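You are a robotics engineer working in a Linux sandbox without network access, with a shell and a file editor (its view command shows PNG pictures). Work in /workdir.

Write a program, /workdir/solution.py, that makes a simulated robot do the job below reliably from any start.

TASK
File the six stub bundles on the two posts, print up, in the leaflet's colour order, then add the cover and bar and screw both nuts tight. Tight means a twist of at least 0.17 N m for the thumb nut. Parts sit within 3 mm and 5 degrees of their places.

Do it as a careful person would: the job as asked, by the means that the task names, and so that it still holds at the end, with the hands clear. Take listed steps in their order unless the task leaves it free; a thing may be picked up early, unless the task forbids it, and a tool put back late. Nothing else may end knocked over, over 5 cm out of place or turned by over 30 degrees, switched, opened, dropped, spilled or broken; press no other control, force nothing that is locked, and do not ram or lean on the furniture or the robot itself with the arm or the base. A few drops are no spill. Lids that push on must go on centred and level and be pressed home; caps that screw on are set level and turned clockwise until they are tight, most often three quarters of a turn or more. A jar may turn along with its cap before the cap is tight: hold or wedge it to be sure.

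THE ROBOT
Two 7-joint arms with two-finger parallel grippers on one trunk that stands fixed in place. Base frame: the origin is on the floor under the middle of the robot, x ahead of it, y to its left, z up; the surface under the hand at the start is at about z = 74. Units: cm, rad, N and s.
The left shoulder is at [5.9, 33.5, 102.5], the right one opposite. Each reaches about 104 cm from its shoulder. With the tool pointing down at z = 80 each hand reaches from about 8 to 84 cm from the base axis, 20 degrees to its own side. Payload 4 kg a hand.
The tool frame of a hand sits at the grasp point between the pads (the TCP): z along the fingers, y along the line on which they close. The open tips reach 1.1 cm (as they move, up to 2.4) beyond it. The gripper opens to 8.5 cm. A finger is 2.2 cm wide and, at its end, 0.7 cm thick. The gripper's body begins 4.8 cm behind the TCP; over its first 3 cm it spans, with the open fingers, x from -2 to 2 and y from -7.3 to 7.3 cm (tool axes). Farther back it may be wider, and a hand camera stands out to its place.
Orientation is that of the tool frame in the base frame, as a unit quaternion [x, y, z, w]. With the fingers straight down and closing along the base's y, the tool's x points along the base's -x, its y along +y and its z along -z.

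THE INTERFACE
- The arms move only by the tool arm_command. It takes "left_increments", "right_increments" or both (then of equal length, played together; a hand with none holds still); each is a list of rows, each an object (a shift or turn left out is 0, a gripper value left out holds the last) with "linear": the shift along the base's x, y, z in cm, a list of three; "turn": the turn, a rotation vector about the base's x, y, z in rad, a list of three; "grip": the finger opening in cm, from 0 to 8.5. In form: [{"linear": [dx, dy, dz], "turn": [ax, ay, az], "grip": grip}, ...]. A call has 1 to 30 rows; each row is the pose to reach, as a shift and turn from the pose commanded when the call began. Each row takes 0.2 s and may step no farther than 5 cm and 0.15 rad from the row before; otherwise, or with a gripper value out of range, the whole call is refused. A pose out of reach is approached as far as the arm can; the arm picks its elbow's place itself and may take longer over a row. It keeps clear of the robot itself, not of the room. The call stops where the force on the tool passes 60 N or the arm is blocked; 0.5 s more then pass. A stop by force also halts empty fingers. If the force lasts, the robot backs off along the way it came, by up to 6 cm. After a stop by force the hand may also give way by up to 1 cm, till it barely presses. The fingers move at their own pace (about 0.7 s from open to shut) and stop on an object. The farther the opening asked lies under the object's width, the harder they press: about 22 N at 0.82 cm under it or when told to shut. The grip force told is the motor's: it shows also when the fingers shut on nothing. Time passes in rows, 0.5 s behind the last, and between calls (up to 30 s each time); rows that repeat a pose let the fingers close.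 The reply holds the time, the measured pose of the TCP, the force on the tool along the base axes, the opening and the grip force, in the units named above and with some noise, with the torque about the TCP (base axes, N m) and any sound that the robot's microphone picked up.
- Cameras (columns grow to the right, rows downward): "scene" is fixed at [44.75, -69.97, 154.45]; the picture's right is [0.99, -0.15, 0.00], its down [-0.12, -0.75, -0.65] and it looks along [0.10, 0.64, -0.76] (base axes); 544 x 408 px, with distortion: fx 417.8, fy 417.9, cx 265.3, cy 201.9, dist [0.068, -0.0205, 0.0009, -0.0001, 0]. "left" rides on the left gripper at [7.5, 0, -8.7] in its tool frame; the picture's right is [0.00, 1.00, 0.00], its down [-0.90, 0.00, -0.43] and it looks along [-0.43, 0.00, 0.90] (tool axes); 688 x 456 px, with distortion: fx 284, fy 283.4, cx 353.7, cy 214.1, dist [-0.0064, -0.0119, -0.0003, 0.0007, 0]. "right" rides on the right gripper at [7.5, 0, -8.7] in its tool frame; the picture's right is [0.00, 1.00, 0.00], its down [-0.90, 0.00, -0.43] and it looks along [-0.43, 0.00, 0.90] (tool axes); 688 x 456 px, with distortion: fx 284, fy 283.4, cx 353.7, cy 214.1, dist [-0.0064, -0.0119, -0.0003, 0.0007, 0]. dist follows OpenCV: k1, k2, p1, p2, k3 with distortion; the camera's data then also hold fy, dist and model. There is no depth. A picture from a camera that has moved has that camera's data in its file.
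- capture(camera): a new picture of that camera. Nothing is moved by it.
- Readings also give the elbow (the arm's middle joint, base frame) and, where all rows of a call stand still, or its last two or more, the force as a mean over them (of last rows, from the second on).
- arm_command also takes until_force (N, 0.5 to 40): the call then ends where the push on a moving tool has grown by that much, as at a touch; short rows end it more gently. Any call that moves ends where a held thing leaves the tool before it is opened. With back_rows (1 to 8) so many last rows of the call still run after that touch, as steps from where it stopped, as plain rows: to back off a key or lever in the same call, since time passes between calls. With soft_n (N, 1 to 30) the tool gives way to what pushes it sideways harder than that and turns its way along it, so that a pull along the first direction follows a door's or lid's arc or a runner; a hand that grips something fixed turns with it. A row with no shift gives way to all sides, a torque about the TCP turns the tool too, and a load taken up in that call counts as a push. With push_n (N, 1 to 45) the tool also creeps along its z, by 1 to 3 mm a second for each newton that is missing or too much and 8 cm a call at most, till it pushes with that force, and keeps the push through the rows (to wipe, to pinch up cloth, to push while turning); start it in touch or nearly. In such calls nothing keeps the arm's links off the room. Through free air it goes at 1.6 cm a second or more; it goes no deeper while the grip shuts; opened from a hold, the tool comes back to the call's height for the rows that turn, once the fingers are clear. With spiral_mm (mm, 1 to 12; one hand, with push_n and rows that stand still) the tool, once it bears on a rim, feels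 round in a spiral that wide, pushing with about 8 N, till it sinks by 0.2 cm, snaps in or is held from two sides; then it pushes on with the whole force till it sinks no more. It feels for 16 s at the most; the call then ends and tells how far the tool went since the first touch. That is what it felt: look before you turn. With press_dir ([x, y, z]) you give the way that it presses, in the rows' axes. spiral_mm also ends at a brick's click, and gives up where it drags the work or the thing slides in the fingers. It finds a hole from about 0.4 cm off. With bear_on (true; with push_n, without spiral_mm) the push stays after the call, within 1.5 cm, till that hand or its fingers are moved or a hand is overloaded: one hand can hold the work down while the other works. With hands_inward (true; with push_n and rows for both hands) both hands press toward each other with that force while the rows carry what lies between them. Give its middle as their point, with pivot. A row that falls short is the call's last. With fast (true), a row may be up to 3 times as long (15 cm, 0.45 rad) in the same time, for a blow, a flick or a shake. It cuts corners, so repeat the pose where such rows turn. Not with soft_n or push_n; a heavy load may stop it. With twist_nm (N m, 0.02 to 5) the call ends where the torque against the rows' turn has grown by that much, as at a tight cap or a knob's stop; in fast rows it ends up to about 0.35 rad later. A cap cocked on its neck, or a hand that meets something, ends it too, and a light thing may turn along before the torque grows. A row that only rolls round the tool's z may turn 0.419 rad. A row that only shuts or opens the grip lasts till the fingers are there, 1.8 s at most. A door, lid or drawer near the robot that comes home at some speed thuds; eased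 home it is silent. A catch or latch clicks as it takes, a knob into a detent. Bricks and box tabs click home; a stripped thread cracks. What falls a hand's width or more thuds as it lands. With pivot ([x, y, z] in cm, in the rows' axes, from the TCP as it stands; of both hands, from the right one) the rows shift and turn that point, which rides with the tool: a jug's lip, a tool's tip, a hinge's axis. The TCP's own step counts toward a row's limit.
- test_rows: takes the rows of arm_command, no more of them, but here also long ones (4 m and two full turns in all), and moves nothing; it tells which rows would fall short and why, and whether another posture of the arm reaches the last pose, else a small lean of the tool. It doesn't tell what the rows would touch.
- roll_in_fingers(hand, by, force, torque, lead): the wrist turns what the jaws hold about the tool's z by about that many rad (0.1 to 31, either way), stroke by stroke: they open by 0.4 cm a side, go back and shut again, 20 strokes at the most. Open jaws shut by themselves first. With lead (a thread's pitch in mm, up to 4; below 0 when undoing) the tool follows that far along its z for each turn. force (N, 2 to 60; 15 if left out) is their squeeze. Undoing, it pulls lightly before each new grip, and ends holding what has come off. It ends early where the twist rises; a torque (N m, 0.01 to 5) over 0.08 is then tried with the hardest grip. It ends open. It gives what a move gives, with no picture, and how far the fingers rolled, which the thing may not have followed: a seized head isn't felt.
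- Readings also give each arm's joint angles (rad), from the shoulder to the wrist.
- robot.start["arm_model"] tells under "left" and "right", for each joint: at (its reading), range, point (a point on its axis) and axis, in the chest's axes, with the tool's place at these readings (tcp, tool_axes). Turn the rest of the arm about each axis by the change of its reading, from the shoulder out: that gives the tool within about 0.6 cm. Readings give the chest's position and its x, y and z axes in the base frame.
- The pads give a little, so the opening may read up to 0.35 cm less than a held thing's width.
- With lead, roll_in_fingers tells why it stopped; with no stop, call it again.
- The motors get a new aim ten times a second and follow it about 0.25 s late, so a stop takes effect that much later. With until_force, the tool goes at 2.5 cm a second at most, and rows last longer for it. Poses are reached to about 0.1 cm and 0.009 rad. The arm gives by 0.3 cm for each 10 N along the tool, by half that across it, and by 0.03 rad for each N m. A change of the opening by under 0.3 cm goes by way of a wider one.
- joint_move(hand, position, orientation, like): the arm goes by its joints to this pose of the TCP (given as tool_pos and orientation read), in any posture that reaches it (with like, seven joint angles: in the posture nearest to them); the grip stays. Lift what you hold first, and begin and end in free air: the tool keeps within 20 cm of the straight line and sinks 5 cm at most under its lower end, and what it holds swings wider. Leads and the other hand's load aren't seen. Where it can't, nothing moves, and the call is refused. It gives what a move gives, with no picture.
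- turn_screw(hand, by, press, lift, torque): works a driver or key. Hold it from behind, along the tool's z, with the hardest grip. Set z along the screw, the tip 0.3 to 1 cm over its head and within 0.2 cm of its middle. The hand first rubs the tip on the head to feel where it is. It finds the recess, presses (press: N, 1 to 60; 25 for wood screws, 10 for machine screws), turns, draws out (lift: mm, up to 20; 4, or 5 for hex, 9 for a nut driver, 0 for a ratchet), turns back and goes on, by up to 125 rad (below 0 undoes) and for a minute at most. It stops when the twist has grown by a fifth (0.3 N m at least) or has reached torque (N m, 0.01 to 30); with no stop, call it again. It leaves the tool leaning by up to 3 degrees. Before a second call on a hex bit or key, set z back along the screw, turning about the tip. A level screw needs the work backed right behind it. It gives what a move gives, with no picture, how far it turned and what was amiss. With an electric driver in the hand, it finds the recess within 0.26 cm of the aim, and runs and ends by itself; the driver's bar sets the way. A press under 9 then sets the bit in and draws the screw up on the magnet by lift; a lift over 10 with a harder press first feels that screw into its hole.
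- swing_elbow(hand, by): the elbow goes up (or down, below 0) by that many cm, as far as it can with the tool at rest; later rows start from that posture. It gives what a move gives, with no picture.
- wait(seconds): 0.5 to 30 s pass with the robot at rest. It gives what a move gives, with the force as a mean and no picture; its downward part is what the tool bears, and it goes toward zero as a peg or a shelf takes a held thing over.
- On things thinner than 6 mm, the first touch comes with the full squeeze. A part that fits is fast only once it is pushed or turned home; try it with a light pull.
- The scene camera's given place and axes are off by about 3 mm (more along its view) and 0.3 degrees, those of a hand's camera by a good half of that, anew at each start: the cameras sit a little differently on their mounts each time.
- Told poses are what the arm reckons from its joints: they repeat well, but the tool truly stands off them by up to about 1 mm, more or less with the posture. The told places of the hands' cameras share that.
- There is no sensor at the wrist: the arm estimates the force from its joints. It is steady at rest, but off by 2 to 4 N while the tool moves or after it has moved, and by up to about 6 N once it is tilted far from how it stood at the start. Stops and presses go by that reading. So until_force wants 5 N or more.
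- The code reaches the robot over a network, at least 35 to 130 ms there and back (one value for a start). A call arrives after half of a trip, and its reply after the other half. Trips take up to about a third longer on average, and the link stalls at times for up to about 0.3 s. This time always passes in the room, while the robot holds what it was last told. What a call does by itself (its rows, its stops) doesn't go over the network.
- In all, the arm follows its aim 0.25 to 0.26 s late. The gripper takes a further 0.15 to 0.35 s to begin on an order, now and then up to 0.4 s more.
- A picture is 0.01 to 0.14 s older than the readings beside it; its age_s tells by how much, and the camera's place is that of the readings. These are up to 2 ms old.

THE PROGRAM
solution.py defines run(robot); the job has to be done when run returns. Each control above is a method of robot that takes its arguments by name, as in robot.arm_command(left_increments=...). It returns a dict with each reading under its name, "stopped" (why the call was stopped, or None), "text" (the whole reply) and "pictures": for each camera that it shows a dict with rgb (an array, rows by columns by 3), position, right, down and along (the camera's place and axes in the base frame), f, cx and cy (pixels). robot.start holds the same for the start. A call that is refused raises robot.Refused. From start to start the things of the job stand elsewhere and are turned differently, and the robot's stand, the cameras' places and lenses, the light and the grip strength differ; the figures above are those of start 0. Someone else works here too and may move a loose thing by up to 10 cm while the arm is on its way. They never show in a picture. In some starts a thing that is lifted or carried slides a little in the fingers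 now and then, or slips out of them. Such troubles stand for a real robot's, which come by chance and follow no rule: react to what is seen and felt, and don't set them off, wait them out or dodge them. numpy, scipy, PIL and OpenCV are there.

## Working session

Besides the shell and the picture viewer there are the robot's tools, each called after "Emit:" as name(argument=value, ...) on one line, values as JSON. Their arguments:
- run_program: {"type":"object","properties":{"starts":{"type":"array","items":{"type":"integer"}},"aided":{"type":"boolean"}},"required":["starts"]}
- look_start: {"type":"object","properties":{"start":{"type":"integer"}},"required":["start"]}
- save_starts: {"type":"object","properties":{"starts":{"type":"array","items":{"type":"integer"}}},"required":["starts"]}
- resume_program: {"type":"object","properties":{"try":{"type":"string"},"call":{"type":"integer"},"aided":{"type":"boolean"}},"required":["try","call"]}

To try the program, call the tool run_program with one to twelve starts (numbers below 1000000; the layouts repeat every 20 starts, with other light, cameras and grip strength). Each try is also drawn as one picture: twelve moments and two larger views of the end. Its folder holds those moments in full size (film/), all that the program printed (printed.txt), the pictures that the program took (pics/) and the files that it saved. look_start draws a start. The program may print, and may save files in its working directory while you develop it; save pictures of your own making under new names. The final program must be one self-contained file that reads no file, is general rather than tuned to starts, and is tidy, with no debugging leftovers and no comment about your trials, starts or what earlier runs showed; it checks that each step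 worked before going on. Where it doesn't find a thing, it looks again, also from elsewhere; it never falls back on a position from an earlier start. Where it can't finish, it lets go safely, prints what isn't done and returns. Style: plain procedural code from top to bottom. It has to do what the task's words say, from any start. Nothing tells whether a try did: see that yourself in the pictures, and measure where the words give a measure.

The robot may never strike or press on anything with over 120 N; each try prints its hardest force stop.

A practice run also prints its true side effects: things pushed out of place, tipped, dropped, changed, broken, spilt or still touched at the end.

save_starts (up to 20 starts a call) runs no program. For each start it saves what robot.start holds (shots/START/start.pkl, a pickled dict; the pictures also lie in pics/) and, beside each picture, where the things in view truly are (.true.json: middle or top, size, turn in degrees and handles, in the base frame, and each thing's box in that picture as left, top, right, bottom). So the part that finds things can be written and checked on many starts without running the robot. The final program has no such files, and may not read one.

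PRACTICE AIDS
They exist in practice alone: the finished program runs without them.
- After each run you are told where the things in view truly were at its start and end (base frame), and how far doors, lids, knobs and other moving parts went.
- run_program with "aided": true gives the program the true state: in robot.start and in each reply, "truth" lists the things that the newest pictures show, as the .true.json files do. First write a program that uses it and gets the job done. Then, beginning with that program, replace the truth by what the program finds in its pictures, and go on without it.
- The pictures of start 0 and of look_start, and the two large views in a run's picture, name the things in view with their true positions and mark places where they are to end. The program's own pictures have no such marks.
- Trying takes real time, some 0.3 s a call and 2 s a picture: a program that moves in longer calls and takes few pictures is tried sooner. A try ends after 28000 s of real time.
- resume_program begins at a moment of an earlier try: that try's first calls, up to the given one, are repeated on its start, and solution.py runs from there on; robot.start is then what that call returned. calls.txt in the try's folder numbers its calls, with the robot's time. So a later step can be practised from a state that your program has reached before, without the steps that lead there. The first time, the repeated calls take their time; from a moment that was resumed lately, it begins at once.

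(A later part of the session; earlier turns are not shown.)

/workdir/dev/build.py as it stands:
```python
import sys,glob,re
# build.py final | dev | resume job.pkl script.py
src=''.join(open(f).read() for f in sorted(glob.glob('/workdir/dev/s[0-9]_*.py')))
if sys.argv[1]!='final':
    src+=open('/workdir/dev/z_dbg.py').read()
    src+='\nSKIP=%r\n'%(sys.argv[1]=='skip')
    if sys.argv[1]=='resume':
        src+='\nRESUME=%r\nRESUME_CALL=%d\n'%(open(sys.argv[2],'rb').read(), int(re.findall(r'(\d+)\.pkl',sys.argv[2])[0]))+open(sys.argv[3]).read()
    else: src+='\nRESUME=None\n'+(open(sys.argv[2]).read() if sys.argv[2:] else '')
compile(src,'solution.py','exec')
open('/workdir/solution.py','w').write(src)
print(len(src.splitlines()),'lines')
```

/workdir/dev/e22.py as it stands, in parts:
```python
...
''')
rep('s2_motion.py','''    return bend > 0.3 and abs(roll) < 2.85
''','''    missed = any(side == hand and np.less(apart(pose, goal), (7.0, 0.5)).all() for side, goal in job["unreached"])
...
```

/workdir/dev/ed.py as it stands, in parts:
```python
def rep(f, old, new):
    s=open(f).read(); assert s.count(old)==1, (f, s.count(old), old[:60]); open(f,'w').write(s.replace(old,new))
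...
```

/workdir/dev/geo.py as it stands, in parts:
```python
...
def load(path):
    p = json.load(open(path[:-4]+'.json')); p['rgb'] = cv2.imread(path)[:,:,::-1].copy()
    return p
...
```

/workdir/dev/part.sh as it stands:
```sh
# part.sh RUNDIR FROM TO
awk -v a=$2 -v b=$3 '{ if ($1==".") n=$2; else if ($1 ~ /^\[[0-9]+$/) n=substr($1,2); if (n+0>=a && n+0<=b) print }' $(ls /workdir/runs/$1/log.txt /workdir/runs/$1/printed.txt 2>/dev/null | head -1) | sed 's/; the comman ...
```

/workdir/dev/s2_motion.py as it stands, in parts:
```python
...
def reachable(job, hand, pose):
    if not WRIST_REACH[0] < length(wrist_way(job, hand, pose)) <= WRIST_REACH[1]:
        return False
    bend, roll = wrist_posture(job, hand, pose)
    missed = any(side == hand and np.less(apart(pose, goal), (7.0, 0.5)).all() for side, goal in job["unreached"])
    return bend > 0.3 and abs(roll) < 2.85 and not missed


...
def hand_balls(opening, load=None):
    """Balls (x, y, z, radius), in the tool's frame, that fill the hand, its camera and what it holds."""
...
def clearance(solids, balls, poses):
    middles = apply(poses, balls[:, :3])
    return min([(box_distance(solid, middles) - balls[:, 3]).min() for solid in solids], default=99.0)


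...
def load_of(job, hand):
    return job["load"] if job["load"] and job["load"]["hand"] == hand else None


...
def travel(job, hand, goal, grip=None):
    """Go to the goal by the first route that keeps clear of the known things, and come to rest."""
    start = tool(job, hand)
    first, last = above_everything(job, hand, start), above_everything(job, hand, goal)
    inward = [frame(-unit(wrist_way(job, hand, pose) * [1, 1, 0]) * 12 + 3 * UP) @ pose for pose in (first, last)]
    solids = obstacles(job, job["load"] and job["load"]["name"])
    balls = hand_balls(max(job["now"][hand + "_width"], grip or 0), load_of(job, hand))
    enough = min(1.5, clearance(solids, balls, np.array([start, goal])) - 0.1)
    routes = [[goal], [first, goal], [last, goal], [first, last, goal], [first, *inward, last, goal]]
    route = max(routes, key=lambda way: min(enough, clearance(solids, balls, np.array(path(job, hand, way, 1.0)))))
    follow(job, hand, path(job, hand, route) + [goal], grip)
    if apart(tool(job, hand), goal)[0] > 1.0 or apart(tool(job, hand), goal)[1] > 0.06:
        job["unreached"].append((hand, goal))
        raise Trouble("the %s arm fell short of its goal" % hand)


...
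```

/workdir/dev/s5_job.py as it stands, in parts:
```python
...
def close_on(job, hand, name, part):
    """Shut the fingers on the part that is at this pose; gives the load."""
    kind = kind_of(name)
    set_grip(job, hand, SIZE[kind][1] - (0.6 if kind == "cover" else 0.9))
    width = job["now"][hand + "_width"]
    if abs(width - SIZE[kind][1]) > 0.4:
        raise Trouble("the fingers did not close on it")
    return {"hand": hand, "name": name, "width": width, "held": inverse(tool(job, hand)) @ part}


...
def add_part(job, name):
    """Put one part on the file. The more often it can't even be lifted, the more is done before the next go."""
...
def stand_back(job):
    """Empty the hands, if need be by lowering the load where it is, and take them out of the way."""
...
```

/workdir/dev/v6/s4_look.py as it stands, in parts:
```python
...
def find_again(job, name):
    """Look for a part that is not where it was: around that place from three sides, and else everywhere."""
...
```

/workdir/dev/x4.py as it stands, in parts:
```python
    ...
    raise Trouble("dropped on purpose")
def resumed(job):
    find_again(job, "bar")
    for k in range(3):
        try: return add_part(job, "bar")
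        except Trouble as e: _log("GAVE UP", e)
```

Emit:
run_program(starts=[161,163,165,170,176,178], aided=true)

```text
start 161: the program ran to its end; ended at 1178 s after 715 calls; force stops 0; side effects: none; picture: runs/014_start161/film.png
truly, at the start (base frame, cm): two-post bill file middle [72.0, -9.6, 78.4], turned 168.0 degrees; blue stub bundle middle [34.5, -34.0, 74.4], turned 37.0 degrees; yellow stub bundle middle [56.9, 11.9, 74.4], turned -86.0 degrees; orange stub bundle middle [68.5, -23.9, 74.4], turned -33.0 degrees; green stub bundle middle [59.9, 32.3, 74.4], turned -66.0 degrees; pink stub bundle middle [43.4, 12.4, 74.4], turned -75.0 degrees; purple stub bundle middle [46.0, -9.2, 74.4], turned -161.0 degrees; red file cover middle [71.6, 15.8, 75.3], turned -96.0 degrees; clamp bar middle [78.6, 15.0, 75.4], turned -96.0 degrees; thumb nut middle [57.8, -39.6, 74.7], turned 72.0 degrees; thumb nut middle [69.6, -37.8, 74.7], turned -121.0 degrees; cover rest middle [74.4, 15.5, 74.6], turned -96.0 degrees
truly, at the end (base frame, cm): two-post bill file middle [72.0, -9.6, 78.4], turned 168.0 degrees; blue stub bundle middle [72.1, -9.6, 75.8], turned 168.0 degrees; yellow stub bundle middle [72.1, -9.6, 76.7], turned 168.0 degrees; orange stub bundle middle [72.1, -9.5, 77.6], turned 168.0 degrees; green stub bundle middle [72.0, -9.6, 78.5], turned 169.0 degrees; pink stub bundle middle [72.1, -9.6, 79.4], turned 168.0 degrees; clamp bar middle [71.6, -11.2, 81.3], turned 168.0 degrees
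Stopped: a nut did not come tight. Not on the file: nothing. Nuts not tight: 2.

start 163: the program ran to its end; ended at 905 s after 536 calls; force stops 1, the hardest at 60 N; side effects: none; picture: runs/014_start163/film.png
truly, at the start (base frame, cm): two-post bill file middle [41.0, 14.6, 78.4], turned -171.0 degrees; blue stub bundle middle [43.4, -36.0, 74.4], turned 14.0 degrees; yellow stub bundle middle [71.8, 33.7, 74.4], turned -170.0 degrees; orange stub bundle middle [66.8, -18.9, 74.4], turned -36.0 degrees; green stub bundle middle [54.5, 34.2, 74.4], turned -79.0 degrees; pink stub bundle middle [44.9, -4.2, 74.4], turned -11.0 degrees; purple stub bundle middle [45.8, -16.4, 74.4], turned -152.0 degrees; red file cover middle [66.2, 16.4, 75.3], turned -81.0 degrees; clamp bar middle [73.2, 17.5, 75.4], turned -81.0 degrees; thumb nut middle [58.2, 8.8, 74.7], turned -89.0 degrees; thumb nut middle [63.0, -40.7, 74.7], turned 135.0 degrees; cover rest middle [69.0, 16.9, 74.6], turned -81.0 degrees
truly, at the end (base frame, cm): two-post bill file middle [41.0, 14.6, 78.4], turned -171.0 degrees; blue stub bundle middle [41.0, 14.5, 75.8], turned -171.0 degrees; yellow stub bundle middle [41.0, 14.5, 76.7], turned -171.0 degrees; orange stub bundle middle [41.0, 14.5, 77.6], turned -171.0 degrees; green stub bundle middle [41.1, 14.5, 78.5], turned -171.0 degrees; pink stub bundle middle [41.0, 14.5, 79.4], turned -171.0 degrees; purple stub bundle middle [41.0, 14.5, 80.3], turned -171.0 degrees; red file cover middle [41.0, 14.5, 80.9], turned -171.0 degrees; clamp bar middle [41.3, 13.0, 81.3], turned 8.0 degrees; thumb nut middle [37.8, 12.4, 82.7], turned -104.0 degrees; thumb nut middle [44.7, 13.5, 82.7], turned -171.0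 degrees
Stopped: a nut did not come tight. Not on the file: nothing. Nuts not tight: 2.

start 165: the program ran to its end; ended at 979 s after 608 calls; force stops 0; side effects: none; picture: runs/014_start165/film.png
truly, at the start (base frame, cm): two-post bill file middle [70.2, -7.8, 78.4], turned -24.0 degrees; blue stub bundle middle [66.2, -57.9, 74.4], turned -99.0 degrees; yellow stub bundle middle [65.5, 13.2, 74.4], turned -77.0 degrees; orange stub bundle middle [66.7, -33.9, 74.4], turned -85.0 degrees; green stub bundle middle [53.3, 34.9, 74.4], turned -1.0 degrees; pink stub bundle middle [50.6, 4.6, 74.4], turned -177.0 degrees; purple stub bundle middle [46.9, -17.1, 74.4], turned -74.0 degrees; red file cover middle [75.7, 16.8, 75.3], turned -89.0 degrees; clamp bar middle [82.8, 17.0, 75.4], turned -89.0 degrees; thumb nut middle [75.6, -22.5, 74.7], turned 55.0 degrees; thumb nut middle [77.2, -33.0, 74.7], turned 49.0 degrees; cover rest middle [78.5, 16.9, 74.6], turned -89.0 degrees
truly, at the end (base frame, cm): two-post bill file middle [70.3, -7.8, 78.4], turned -24.0 degrees; blue stub bundle middle [70.2, -7.7, 75.8], turned -24.0 degrees; yellow stub bundle middle [70.3, -7.7, 76.7], turned -24.0 degrees; orange stub bundle middle [70.4, -7.7, 77.6], turned -24.0 degrees; green stub bundle middle [70.3, -7.7, 78.5], turned -23.0 degrees; pink stub bundle middle [70.4, -7.7, 79.4], turned -23.0 degrees; purple stub bundle middle [70.3, -7.8, 80.3], turned -23.0 degrees; red file cover middle [70.2, -7.8, 80.9], turned -23.0 degrees; clamp bar middle [71.0, -6.3, 81.3], turned 156.0 degrees; thumb nut middle [67.7, -4.9, 82.7], turned 63.0 degrees; thumb nut middle [74.1, -7.7, 82.7], turned -44.0 degrees
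Stopped: a nut did not come tight. Not on the file: nothing. Nuts not tight: 2.

start 170: the program ran to its end; ended at 1064 s after 635 calls; force stops 0; side effects: none; picture: runs/014_start170/film.png
truly, at the start (base frame, cm): two-post bill file middle [69.8, -6.6, 78.4], turned -166.0 degrees; blue stub bundle middle [45.2, -21.8, 74.4], turned -86.0 degrees; yellow stub bundle middle [62.9, 14.8, 74.4], turned -91.0 degrees; orange stub bundle middle [75.6, -42.1, 74.4], turned -125.0 degrees; green stub bundle middle [63.1, 34.0, 74.4], turned -81.0 degrees; pink stub bundle middle [53.1, 7.7, 74.4], turned 100.0 degrees; purple stub bundle middle [62.8, -30.0, 74.4], turned -80.0 degrees; red file cover middle [71.7, 17.0, 75.3], turned -90.0 degrees; clamp bar middle [78.8, 17.0, 75.4], turned -90.0 degrees; thumb nut middle [76.9, 5.3, 74.7], turned 61.0 degrees; thumb nut middle [76.4, -24.3, 74.7], turned 97.0 degrees
truly, at the end (base frame, cm): two-post bill file middle [69.8, -6.7, 78.4], turned -166.0 degrees; blue stub bundle middle [69.8, -6.8, 75.8], turned -166.0 degrees; yellow stub bundle middle [69.9, -6.7, 76.7], turned -166.0 degrees; orange stub bundle middle [69.8, -6.8, 77.6], turned -166.0 degrees; green stub bundle middle [69.8, -6.8, 78.5], turned -166.0 degrees; pink stub bundle middle [69.8, -6.8, 79.4], turned -166.0 degrees; purple stub bundle middle [69.8, -6.7, 80.3], turned -166.0 degrees; red file cover middle [69.8, -6.7, 80.9], turned -166.0 degrees; clamp bar middle [70.2, -8.2, 81.3], turned -167.0 degrees; thumb nut middle [66.8, -9.1, 82.7], turned 15.0 degrees; thumb nut middle [73.6, -7.4, 82.7], turned 6.0 degrees
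Stopped: a nut did not come tight. Not on the file: nothing. Nuts not tight: 2.

start 176: the program ran to its end; ended at 1057 s after 655 calls; force stops 0; side effects: none; picture: runs/014_start176/film.png
truly, at the start (base frame, cm): two-post bill file middle [48.3, -14.7, 78.4], turned 55.0 degrees; blue stub bundle middle [51.1, -43.3, 74.4], turned 85.0 degrees; yellow stub bundle middle [61.3, 13.0, 74.4], turned -101.0 degrees; orange stub bundle middle [75.6, -33.5, 74.4], turned -67.0 degrees; green stub bundle middle [60.2, 37.4, 74.4], turned 179.0 degrees; pink stub bundle middle [42.3, 7.0, 74.4], turned -151.0 degrees; purple stub bundle middle [66.3, -8.5, 74.4], turned -117.0 degrees; red file cover middle [71.0, 19.9, 75.3], turned -93.0 degrees; clamp bar middle [78.1, 19.5, 75.4], turned -93.0 degrees; thumb nut middle [62.8, -24.2, 74.7], turned -136.0 degrees; thumb nut middle [58.2, -35.6, 74.7], turned -118.0 degrees; cover rest middle [73.8, 19.8, 74.6], turned -93.0 degrees
truly, at the end (base frame, cm): two-post bill file middle [48.3, -14.7, 78.4], turned 55.0 degrees; blue stub bundle middle [48.3, -14.6, 75.8], turned 55.0 degrees; yellow stub bundle middle [48.3, -14.6, 76.7], turned 55.0 degrees; orange stub bundle middle [48.3, -14.6, 77.6], turned 56.0 degrees; green stub bundle middle [48.2, -14.7, 78.5], turned 56.0 degrees; pink stub bundle middle [48.3, -14.8, 79.4], turned 55.0 degrees; purple stub bundle middle [48.3, -14.8, 80.3], turned 55.0 degrees; red file cover middle [48.3, -14.8, 80.9], turned 55.0 degrees; clamp bar middle [46.9, -13.8, 81.3], turned -124.0 degrees; thumb nut middle [49.0, -10.9, 82.7], turned -86.0 degrees; thumb nut middle [45.0, -16.7, 82.7], turned -76.0 degrees
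Stopped: a nut did not come tight. Not on the file: nothing. Nuts not tight: 2.

start 178: the program ran to its end; ended at 890 s after 556 calls; force stops 0; side effects: none; picture: runs/014_start178/film.png
truly, at the start (base frame, cm): two-post bill file middle [62.3, -25.6, 78.4], turned -91.0 degrees; blue stub bundle middle [37.7, -50.1, 74.4], turned -77.0 degrees; yellow stub bundle middle [64.0, -3.6, 74.4], turned -97.0 degrees; orange stub bundle middle [71.9, -45.4, 74.4], turned -92.0 degrees; green stub bundle middle [59.3, 15.9, 74.4], turned -58.0 degrees; pink stub bundle middle [52.6, -3.1, 74.4], turned 94.0 degrees; purple stub bundle middle [42.9, -25.7, 74.4], turned -169.0 degrees; red file cover middle [77.1, -2.0, 75.3], turned -104.0 degrees; clamp bar middle [84.0, -3.7, 75.4], turned -104.0 degrees; thumb nut middle [73.9, -17.6, 74.7], turned 113.0 degrees; thumb nut middle [76.6, -25.4, 74.7], turned -73.0 degrees; cover rest middle [79.8, -2.6, 74.6], turned -104.0 degrees
truly, at the end (base frame, cm): two-post bill file middle [62.3, -25.6, 78.4], turned -90.0 degrees; blue stub bundle middle [62.4, -25.6, 75.8], turned -91.0 degrees; yellow stub bundle middle [62.4, -25.5, 76.7], turned -91.0 degrees; orange stub bundle middle [62.4, -25.5, 77.6], turned -90.0 degrees; green stub bundle middle [62.4, -25.5, 78.5], turned -90.0 degrees; pink stub bundle middle [62.4, -25.5, 79.4], turned -90.0 degrees; purple stub bundle middle [62.4, -25.5, 80.3], turned -90.0 degrees; red file cover middle [62.4, -25.6, 80.9], turned -91.0 degrees; clamp bar middle [64.0, -25.6, 81.3], turned -90.0 degrees; thumb nut middle [63.9, -29.1, 82.7], turned 113.0 degrees; thumb nut middle [64.0, -22.1, 82.7], turned -68.0 degrees
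Stopped: a nut did not come tight. Not on the file: nothing. Nuts not tight: 2.
```

```bash
cd /workdir/dev; for r in 161 163 165 170 176 178; do echo "== $r"; grep -v '^    \. ' ../runs/014_start$r/log.txt | grep -E "DROPPED|AROUND|SHOVE|DRAG|TURN|^[a-z]" | grep -v "on purpose" | sed -E "s/^\[([0-9]+) [0-9]+s\]/\1/; s/array//g; s/\('\([^)]* (t[0-9.]+)\)', 'TRUE .* (top[0-9.]+) .* (t[0-9]+)'\)/\1~\2 \3/; s/(DRAG|SHOVE) [a-z ]+ \('([lr]).*/\1 \2/; s/DROPPED ([a-z ]+) .*/\n*\1:/; s/AROUND [a-z]+( nut)?//" | tr '\n' ';' | sed 's/;\*/\n*/g' | cut -c1-420; echo; done; grep -n -i "60 N\|passed" ../runs/014_start163/log.txt | cut -c1-260
```

```text
== 161
170 
*pink:;179  t0.1~top74.9 t180;179 DRAG r;189  t0.4~top74.9 t180;196 TURN OVER pink;pink: it jammed on the posts;253  t0.4~top74.9 t0;291 
*purple:;300  t0.5~top74.9 t180;300 DRAG r;310  t0.5~top74.9 t180;317 TURN OVER purple;cover: it left the fingers;382  t11.9~top75.7 t166;382 DRAG l;393  t0.8~top74.3 t180;393 DRAG r;405  t0.2~top74.3 t180;412 TURN OVER cover;cover: stopped in row 7 (right hand): the held thing left the tool; the commanded pose is now the measured one;cover: it left the fingers;424  t0.8~top74.3 t180;431 TURN OVER cover;cover: it lef
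*bar:;532  t0.4~top74.5 t0;563 
*first nut:;572  t0.5~top82.5 t0;first nut: it left the fingers;589  t1.5~top75.4 t0;second nut: it left the fingers;628  t0.9~top75.4 t180;639 TURN OVER second nut;669 
*second nut:;678  t2.6~top82.5 t0;

== 163
147 
*pink:;156  t0.3~top74.9 t180;156 DRAG l;pink: stopped in row 6 (left hand): the force on the tool passed its limit at 60 N (the readings are from after the stop); the commanded pose is now the measured one;179  t0.3~top74.9 t180;179 DRAG l;190  t0.3~top74.9 t180;209 TURN OVER pink;250 
*purple:;259  t1.0~top74.9 t180;259 DRAG r;271  t0.1~top74.9 t180;290 TURN OVER purple;cover: it left the fingers;338  t16.2~top76.2 t16;375 
*bar:;384  t61.3~top82.8 t0;390  False;412  t1.4~top74.5 t0;442 
*first nut:;451  t0.3~top82.5 t0;493 
*second nut:;502  t1.6~top82.5 t0;

== 165
blue: a finger came down on something;72  t0.6~top74.9 t0;202 
*pink:;211  t0.7~top79.9 t0;248 
*purple:;257  t0.4~top74.9 t180;257 DRAG l;268  t0.5~top74.9 t180;290 TURN OVER purple;348 
*cover:;357  t15.5~top75.8 t165;357 DRAG r;367  t1.6~top74.3 t180;367 DRAG r;377  t0.3~top74.3 t180;399 TURN OVER cover;456 
*bar:;465  t3.8~top81.6 t0;510 
*first nut:;519  t3.7~top82.5 t0;563 
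*second nut:;572  t1.3~top82.5 t0;

== 170
171 
*pink:;197  t0.1~top79.9 t0;240 
*purple:;249  t0.8~top74.9 t180;249 DRAG l;260  t0.9~top74.9 t180;282 TURN OVER purple;cover: the fingers did not close on it;347  t0.9~top74.3 t0;358 
*cover:;382  t0.6~top74.3 t180;382 DRAG r;393  t0.5~top74.3 t180;393 DRAG r;403  t0.2~top74.3 t180;403 DRAG r;414  t1.0~top74.3 t180;421 TURN OVER cover;478 
*bar:;487  t3.5~top81.6 t0;544 
*first nut:;553  t1.2~top82.5 t0;593 
*second nut:;602  t1.7~top82.5 t0;

== 176
153 
*pink:;162  t0.8~top74.9 t180;162 DRAG r;173  t0.4~top74.9 t180;192 TURN OVER pink;235 
*purple:;244  t0.5~top74.9 t180;244 DRAG r;254  t0.5~top74.9 t180;273 TURN OVER purple;cover: it left the fingers;321  t0.1~top75.5 t0;cover: it left the fingers;336  t0.2~top75.5 t0;357 
*cover:;366  t15.6~top75.8 t165;366 DRAG r;377  t1.7~top74.3 t180;377 DRAG r;387  t1.8~top74.3 t180;387 DRAG r;397  t1.3~top74.3 t180;404 TURN OVER cover;445 
*bar:;454  t0.3~top81.6 t0;bar: the fingers did not close on it;bar: stopped in row 1 (left hand): the held thing left the tool; the commanded pose is now the measured one;468  t2.2~top81.6 t0;468 DRAG r;479  t1.5~top74.5 t0;479 DRAG r;489  t0.7~top74.5 t0;bar: it jammed on the posts;530  t0.7~top74.5 t0;566 
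*first nut:;575  t3.5~top82.5 t0;615 
*second nut:;624  t1.9~top82.5 t0;

== 178
yellow: stopped in row 1 (right hand): the held thing left the tool; the commanded pose is now the measured one;91  t0.1~top74.9 t0;159 
*pink:;199  t1.9~top79.9 t0;237 
*purple:;246  t0.4~top74.9 t180;246 DRAG r;256  t0.2~top74.9 t180;275 TURN OVER purple;330 
*cover:;339  t0.8~top74.3 t180;339 DRAG r;349  t0.1~top74.3 t180;368 TURN OVER cover;421 
*bar:;430  t2.0~top74.5 t0;458 
*first nut:;467  t2.3~top82.5 t0;515 
*second nut:;524  t0.9~top82.5 t0;

188:    . 157 work_free>travel l [38.07, 12.06, 85.06] w1.04 g0 F[-3.2, 1.0, 1.2] Tz0.14 q7=1.10 275.1s stopped in row 6 (left hand): the force on the tool passed its limit at 60 N (the readings are from after the stop); the commanded pose is now the mea 
189:pink: stopped in row 6 (left hand): the force on the tool passed its limit at 60 N (the readings are from after the stop); the commanded pose is now the measured one
```

```bash
cd /workdir/dev; grep -B16 "pink: it jammed" ../runs/014_start161/log.txt | cut -c1-170 | sed 's/^ *//; s/stopped in row.*/STOP/'; echo; grep -B14 "bar: it jammed" ../runs/014_start176/log.txt | cut -c1-170 | sed 's/^ *//; s/stopped in row.*/STOP/'; echo;  grep -B5 "blue: a finger" ../runs/014_start165/log.txt | cut -c1-150;  grep "AROUND blue" ../runs/014_start165/log.txt; echo; grep -B7 "cover: the fingers did not" ../runs/014_start170/log.txt | cut -c1-150; grep -m1 "AROUND cover" ../runs/014_start170/log.txt
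```

```text
. 225 find_posts>centre_on r [71.74, -9.5, 85.36] w5.60 g31 F[0.9, 0.6, -0.7] Tz-0.05 q7=-0.66 396.1s  
. 226 find_posts>centre_on r [71.76, -9.5, 85.42] w5.60 g31 F[1.0, 1.0, -0.1] Tz0.03 q7=-0.66 397.1s  
. 227 find_posts>centre_on r [71.87, -9.5, 85.46] w5.60 g31 F[0.2, 0.0, 0.6] Tz0.03 q7=-0.65 398.1s  
. 228 find_posts>find_posts r [71.89, -9.5, 84.53] w5.60 g30 F[4.7, -0.8, 1.0] Tz0.10 q7=-0.66 400.3s  
. 229 carry>slide_down r [71.88, -9.52, 83.75] w5.60 g30 F[1.0, 0.3, 0.4] Tz0.07 q7=-0.66 401.9s STOP
. 230 carry>slide_down r [71.89, -9.52, 83.75] w5.60 g31 F[0.2, 0.8, 1.5] Tz0.05 q7=-0.67 403.4s STOP
. 231 carry>slide_down r [71.88, -9.53, 83.88] w5.60 g31 F[3.4, 0.2, -0.9] Tz0.16 q7=-0.66 404.2s  
. 232 carry>slide_down r [71.88, -9.5, 83.74] w5.60 g30 F[1.7, -1.4, 2.1] Tz0.02 q7=-0.66 405.8s STOP
. 233 carry>slide_down r [71.87, -9.53, 83.79] w5.60 g31 F[5.1, -1.3, -0.7] Tz0.10 q7=-0.66 406.6s  
. 234 carry>slide_down r [71.87, -9.53, 83.73] w5.60 g31 F[3.0, -0.5, 1.9] Tz0.01 q7=-0.66 408.2s STOP
. 235 carry>slide_down r [71.87, -9.54, 83.85] w5.60 g31 F[5.8, -0.4, -1.0] Tz0.10 q7=-0.65 409.0s  
. 236 carry>slide_down r [71.87, -9.53, 83.74] w5.60 g30 F[3.4, -1.0, 1.4] Tz0.02 q7=-0.65 410.6s STOP
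. 237 carry>slide_down r [71.9, -9.54, 83.81] w5.60 g30 F[7.7, -1.7, -1.9] Tz0.15 q7=-0.66 411.4s  
. 238 carry>slide_down r [71.9, -9.48, 83.7] w5.60 g31 F[3.4, -0.2, 1.6] Tz0.22 q7=-0.66 413.0s STOP
. 239 carry>slide_down r [71.86, -9.52, 83.84] w5.60 g30 F[7.3, -2.3, -2.0] Tz0.15 q7=-0.65 413.8s  
. 240 carry>slide_down r [71.87, -9.49, 83.68] w5.60 g31 F[1.8, -1.1, 0.8] Tz0.08 q7=-0.66 415.5s STOP
pink: it jammed on the posts

. 504 find_posts>centre_on r [47.1, -13.73, 85.62] w1.59 g22 F[-0.4, -0.1, 0.0] Tz-0.17 q7=-0.33 850.2s  
. 505 find_posts>find_posts r [47.03, -13.71, 84.56] w1.59 g23 F[-0.2, 0.2, 0.4] Tz-0.20 q7=-0.34 852.4s  
. 506 carry>slide_down r [47.05, -13.72, 83.86] w1.59 g23 F[-0.9, 0.2, 1.5] Tz-0.17 q7=-0.34 853.9s STOP
. 507 carry>slide_down r [47.03, -13.71, 83.86] w1.59 g23 F[-0.5, -0.1, 1.7] Tz-0.11 q7=-0.34 855.1s STOP
. 508 carry>slide_down r [47.01, -13.68, 84.03] w1.59 g23 F[-0.7, -1.6, 1.1] Tz-0.30 q7=-0.33 856.1s  
. 509 carry>slide_down r [47.01, -13.69, 83.87] w1.59 g22 F[-0.3, -0.7, 1.5] Tz-0.31 q7=-0.34 857.6s STOP
. 510 carry>slide_down r [46.96, -13.65, 84.05] w1.59 g22 F[-1.0, -2.1, -0.2] Tz-0.25 q7=-0.33 858.3s  
. 511 carry>slide_down r [46.95, -13.62, 83.85] w1.59 g23 F[-1.8, -1.0, 1.6] Tz-0.17 q7=-0.33 859.7s STOP
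. 512 carry>slide_down r [46.98, -13.66, 83.97] w1.59 g22 F[-1.5, -1.5, 0.3] Tz-0.24 q7=-0.34 860.4s  
. 513 carry>slide_down r [46.96, -13.65, 83.85] w1.59 g22 F[-3.4, -2.3, 12.0] Tz-0.44 q7=-0.34 861.4s  
. 514 carry>slide_down r [46.98, -13.65, 83.85] w1.59 g23 F[-3.3, -1.2, 7.6] Tz-0.27 q7=-0.33 862.1s  
. 515 carry>slide_down r [46.99, -13.65, 83.86] w1.59 g22 F[0.1, -1.3, 1.8] Tz-0.25 q7=-0.33 863.3s STOP
. 516 carry>slide_down r [47.04, -13.69, 84.03] w1.59 g22 F[-0.5, -2.0, 0.6] Tz-0.20 q7=-0.32 864.0s  
. 517 carry>slide_down r [47.07, -13.71, 83.86] w1.59 g23 F[-0.5, -0.3, 2.6] Tz-0.06 q7=-0.32 865.3s STOP
bar: it jammed on the posts

[61 119s] fit_part blue (66.24 -57.98 74.95 y-99.1 t0.1) b1.00 moved 0.20 TRUE blue s [66.2, -57.9] top74.9 y-99.0 t0
[61 119s] grasp blue right [ 66.24 -57.98  76.04] lean [ 0. -0.  0.] yaw 81 0.0s
[61 119s] ink 0.320
    . 62 pick_up>travel r [66.16, -57.99, 77.96] w6.92 g0 F[-1.3, 1.3, -0.6] Tz0.02 q7=-1.29 120.0s  
    . 63 carry>pick_up r [66.24, -58.04, 76.63] w6.92 g1 F[-2.7, 1.2, 1.3] Tz0.07 q7=-1.30 122.1s stopped in row 8 (right hand): touch; the commanded 
blue: a finger came down on something
[72 136s] AROUND blue ('(62.30 -51.25 74.94 y-100.0 t0.6)', 'TRUE blue s [62.2, -51.2] top74.9 y-100.0 t0')

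[333 579s] fit_part cover (59.94 9.99 74.35 y-89.7 t0.2) b0.96 moved 0.05 TRUE red fi [60.0, 10.0] top74.3 y-90.0 t0
[333 579s] grasp cover right [59.94  9.99 75.98] lean [ 0. -0.  0.] yaw -90 0.0s
[333 579s] ink 0.084
    . 334 pick_up>travel r [59.95, 9.96, 77.25] w7.12 g0 F[0.4, 0.8, 0.8] Tz0.07 q7=0.77 580.7s  
    . 335 carry>pick_up r [59.99, 9.99, 75.87] w7.16 g0 F[0.6, 0.6, 1.7] Tz0.15 q7=0.77 583.1s stopped in row 9 (right hand): touch; the commanded pos
    . 336 carry>pick_up r [59.91, 9.94, 76.14] w7.12 g0 F[0.6, 0.7, -0.3] Tz0.16 q7=0.76 584.0s  
    . 337 close_on>set_grip r [59.91, 10.04, 76.34] w5.24 g0 F[0.7, 1.0, 1.9] Tz0.03 q7=0.77 585.2s  
cover: the fingers did not close on it
[347 600s] AROUND cover ('(55.37 3.32 74.46 y-88.3 t0.9)', 'TRUE red fi [55.3, 3.3] top74.3 y-88.0 t0')
```

```bash
cd /workdir/dev; bash part.sh 014_start161 210 224 | cut -c1-175| sed 's/stopped in row.*/STOP/'; echo; bash part.sh 014_start176 489 503 | cut -c1-175| sed 's/stopped in row.*/STOP/'; grep -c jammed ../runs/01[0-4]*/log.txt | grep -v ":0"
```

```text
. 210 park>rise l [50.61, 3.97, 86.72] w6.92 g0 F[-1.0, 0.7, -1.8] Tz0.10 q7=-0.19 373.1s  
. 211 park>travel l [35.98, 49.02, 102.41] w6.92 g0 F[-0.7, -1.0, -1.0] Tz0.12 q7=0.02 376.3s  
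. 212 approach>travel r [54.0, 4.07, 82.08] w6.87 g0 F[-0.3, -0.6, 0.6] Tz0.02 q7=-0.96 380.1s  
[213 380s] fit_part pink (54.01 4.09 75.02 y-179.2 t0.1) b1.00 moved 0.08 TRUE pink s [54.0, 4.0] top74.9 y-179.0 t0
[213 380s] grasp pink right [54.01  4.09 76.09] lean [ 0. -0.  0.] yaw -179 0.0s
[213 380s] ink 0.236
. 214 pick_up>travel r [53.97, 4.17, 78.0] w6.87 g0 F[-0.4, 0.6, 0.6] Tz0.12 q7=-0.97 381.3s  
. 215 carry>pick_up r [54.02, 4.08, 75.59] w6.87 g0 F[0.2, -0.8, 2.6] Tz0.07 q7=-0.98 384.3s STOP
. 216 carry>pick_up r [53.98, 4.09, 75.97] w6.87 g0 F[-0.1, -0.6, 0.5] Tz-0.05 q7=-0.98 385.1s  
. 217 close_on>set_grip r [53.99, 4.1, 76.0] w5.60 g30 F[2.7, 0.2, 1.4] Tz-0.08 q7=-0.98 386.5s  
[218 386s] fit_load pink held [ 0.01 -0.02  1.  ] [-0.09 -0.15 -0.26] (54.00 4.12 75.00 y-179.3 t0.3) TRUE pink s [54.0, 4.0] top74.9 y-180.0 t0
. 219 carry>pick_up r [54.03, 4.09, 79.51] w5.60 g30 F[-0.1, -1.6, -0.4] Tz0.09 q7=-0.96 387.9s  
. 220 look_beside_load>travel r [67.76, -19.89, 86.66] w5.60 g30 F[1.0, 0.7, -1.1] Tz-0.01 q7=-0.67 390.5s  
[221 390s] fit_load pink held [ 0.03 -0.03  1.35] [-0.33  0.02 -0.05] (67.80 -19.87 85.31 y167.9 t0.4) TRUE pink s [67.7, -19.9] top85.3 y168.0 t0
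[221 390s] fit_file (71.97 -9.46 75.48 y169.0 t0.0) b0.78 moved 0.07 TRUE two-po [72.0, -9.6] top82.8 y168.0 t0
. 222 find_posts>find_posts r [71.91, -9.47, 86.59] w5.60 g31 F[0.1, -0.1, -1.1] Tz0.09 q7=-0.65 392.1s  
. 223 find_posts>centre_on r [71.97, -9.48, 85.49] w5.60 g31 F[1.5, 0.7, 0.3] Tz0.05 q7=-0.65 393.1s  
. 224 find_posts>find_posts r [71.99, -9.44, 85.12] w5.60 g31 F[0.8, 0.3, 2.3] Tz0.03 q7=-0.66 395.1s STOP

[489 830s] sighting bar (54.50 -22.01 74.71 y62.2 t0.0) 1.2s
[489 830s] AROUND bar ('(54.50 -22.03 74.63 y62.0 t0.7)', 'TRUE clamp  [54.6, -22.1] top74.5 y-118.0 t0')
[489 830s] grasp bar right [ 54.5  -22.03  76.44] lean [ 0. -0.  0.] yaw -118 0.0s
. 490 approach>travel r [54.04, -21.71, 86.81] w6.04 g0 F[1.4, 0.6, 2.2] Tz-0.12 q7=-0.07 836.2s  
. 491 approach>travel r [54.5, -22.0, 82.43] w6.04 g0 F[-0.4, -0.1, 1.3] Tz-0.17 q7=0.03 837.3s  
[492 837s] fit_part bar (54.50 -22.02 74.56 y62.0 t0.0) b1.00 moved 0.02 TRUE clamp  [54.6, -22.1] top74.5 y-118.0 t0
[492 837s] grasp bar right [ 54.5  -22.02  76.44] lean [ 0. -0.  0.] yaw -118 0.0s
. 493 pick_up>travel r [54.5, -22.02, 77.93] w2.92 g0 F[-0.8, -1.5, 2.5] Tz-0.05 q7=-0.01 838.9s  
. 494 carry>pick_up r [54.48, -22.07, 76.36] w2.92 g0 F[0.4, 0.3, 2.7] Tz-0.14 q7=-0.02 841.0s STOP
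. 495 carry>pick_up r [54.57, -21.93, 76.47] w2.92 g0 F[-0.3, 0.4, 1.2] Tz-0.10 q7=-0.02 841.8s  
. 496 close_on>set_grip r [54.57, -21.94, 76.48] w1.59 g23 F[-0.2, 0.7, 1.6] Tz-0.11 q7=-0.02 842.9s  
[497 843s] fit_load bar held [-0.06 -0.03  1.9 ] [ -0.88  -0.09 179.96] (54.52 -21.98 74.58 y62.0 t0.6) TRUE clamp  [54.6, -22.1] top74.5 y-118.0 t0
. 498 carry>pick_up r [54.53, -21.96, 80.01] w1.59 g23 F[0.0, -0.7, 0.1] Tz-0.26 q7=0.01 844.2s  
. 499 look_beside_load>travel r [39.37, -13.51, 86.79] w1.59 g23 F[-1.1, -1.1, 0.7] Tz-0.18 q7=-0.49 846.2s  
[500 846s] fit_load bar held [-0.09 -0.02  1.9 ] [   0.97    0.1  -179.77] (39.31 -13.55 84.88 y55.3 t0.3) TRUE clamp  [39.4, -13.6] top84.9 y-125.0 t1
[500 846s] fit_file (48.28 -14.65 75.56 y55.1 t0.0) b0.87 moved 0.15 TRUE two-po [48.3, -14.7] top82.8 y55.0 t0
. 501 find_posts>find_posts r [47.07, -13.72, 86.75] w1.59 g23 F[-0.7, -1.1, 0.2] Tz-0.25 q7=-0.31 847.4s  
. 502 find_posts>centre_on r [46.94, -13.67, 85.51] w1.59 g23 F[-0.8, -0.3, 0.3] Tz-0.27 q7=-0.33 848.3s  
. 503 find_posts>centre_on r [47.04, -13.61, 85.51] w1.59 g22 F[-0.5, 0.0, 0.7] Tz-0.30 q7=-0.33 849.3s  
../runs/011_start124/log.txt:1
../runs/014_start161/log.txt:1
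../runs/014_start176/log.txt:1
```

```bash
cd /workdir/dev; python - <<'E'
from ed import *
import pickle
rep('s2_motion.py','''    balls = hand_balls(max(job["now"][hand + "_width"], grip or 0), load_of(job, hand))
    enough = min(1.5, clearance(solids, balls, np.array([start, goal])) - 0.1)
''','''    width = job["now"][hand + "_width"]
    openings = [width] if grip is None else np.linspace(width, grip, 2 + int(abs(grip - width) / 2))
    balls = np.vstack([hand_balls(opening, load_of(job, hand)) for opening in openings])
    enough = min(1.5, clearance(solids, balls, np.array([start, goal])) - 0.1)
''')
d=pickle.load(open('../runs/013_start158/view_418.pkl','rb')); job=d['job']; job['now']=d['now']; job['unreached']=[]
pickle.dump(job,open('../tmp/job_418.pkl','wb'))
open('x7.py','w').write('''
def resumed(job):
    find_again(job, "cover")
    add_part(job, "cover")
    stand_back(job)
''')
E
python build.py resume ../tmp/job_418.pkl x7.py
```

```text
1961 lines
```

Emit:
resume_program(try="013_start158", call=418, aided=true)

```text
start 158: the program ran to its end; ended at 838 s after 44 calls; force stops 0; side effects: none; picture: runs/015_start158/film.png
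truly, at the start (base frame, cm): two-post bill file middle [62.3, -25.6, 78.4], turned -91.0 degrees; blue stub bundle middle [37.7, -50.1, 74.4], turned -77.0 degrees; yellow stub bundle middle [64.0, -3.6, 74.4], turned -97.0 degrees; orange stub bundle middle [71.9, -45.4, 74.4], turned -92.0 degrees; green stub bundle middle [59.3, 15.9, 74.4], turned -58.0 degrees; pink stub bundle middle [52.6, -3.1, 74.4], turned 94.0 degrees; purple stub bundle middle [42.9, -25.7, 74.4], turned -169.0 degrees; red file cover middle [77.1, -2.0, 75.3], turned -104.0 degrees; clamp bar middle [84.0, -3.7, 75.4], turned -104.0 degrees; thumb nut middle [73.9, -17.6, 74.7], turned 113.0 degrees; thumb nut middle [76.6, -25.4, 74.7], turned -73.0 degrees
truly, at the end (base frame, cm): two-post bill file middle [62.3, -25.6, 78.4], turned -91.0 degrees; blue stub bundle middle [62.4, -25.6, 75.8], turned -91.0 degrees; yellow stub bundle middle [62.4, -25.6, 76.7], turned -91.0 degrees; orange stub bundle middle [62.4, -25.4, 77.6], turned -91.0 degrees; green stub bundle middle [62.4, -25.4, 78.5], turned -92.0 degrees; pink stub bundle middle [62.3, -25.5, 79.4], turned -91.0 degrees; purple stub bundle middle [62.3, -25.5, 80.3], turned -91.0 degrees; red file cover middle [62.3, -25.6, 80.9], turned -91.0 degrees; clamp bar middle [84.0, -3.7, 75.4], turned -104.0 degrees; thumb nut middle [73.9, -17.6, 74.7], turned 113.0 degrees; thumb nut middle [76.6, -25.4, 74.7], turned -73.0 degrees
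```

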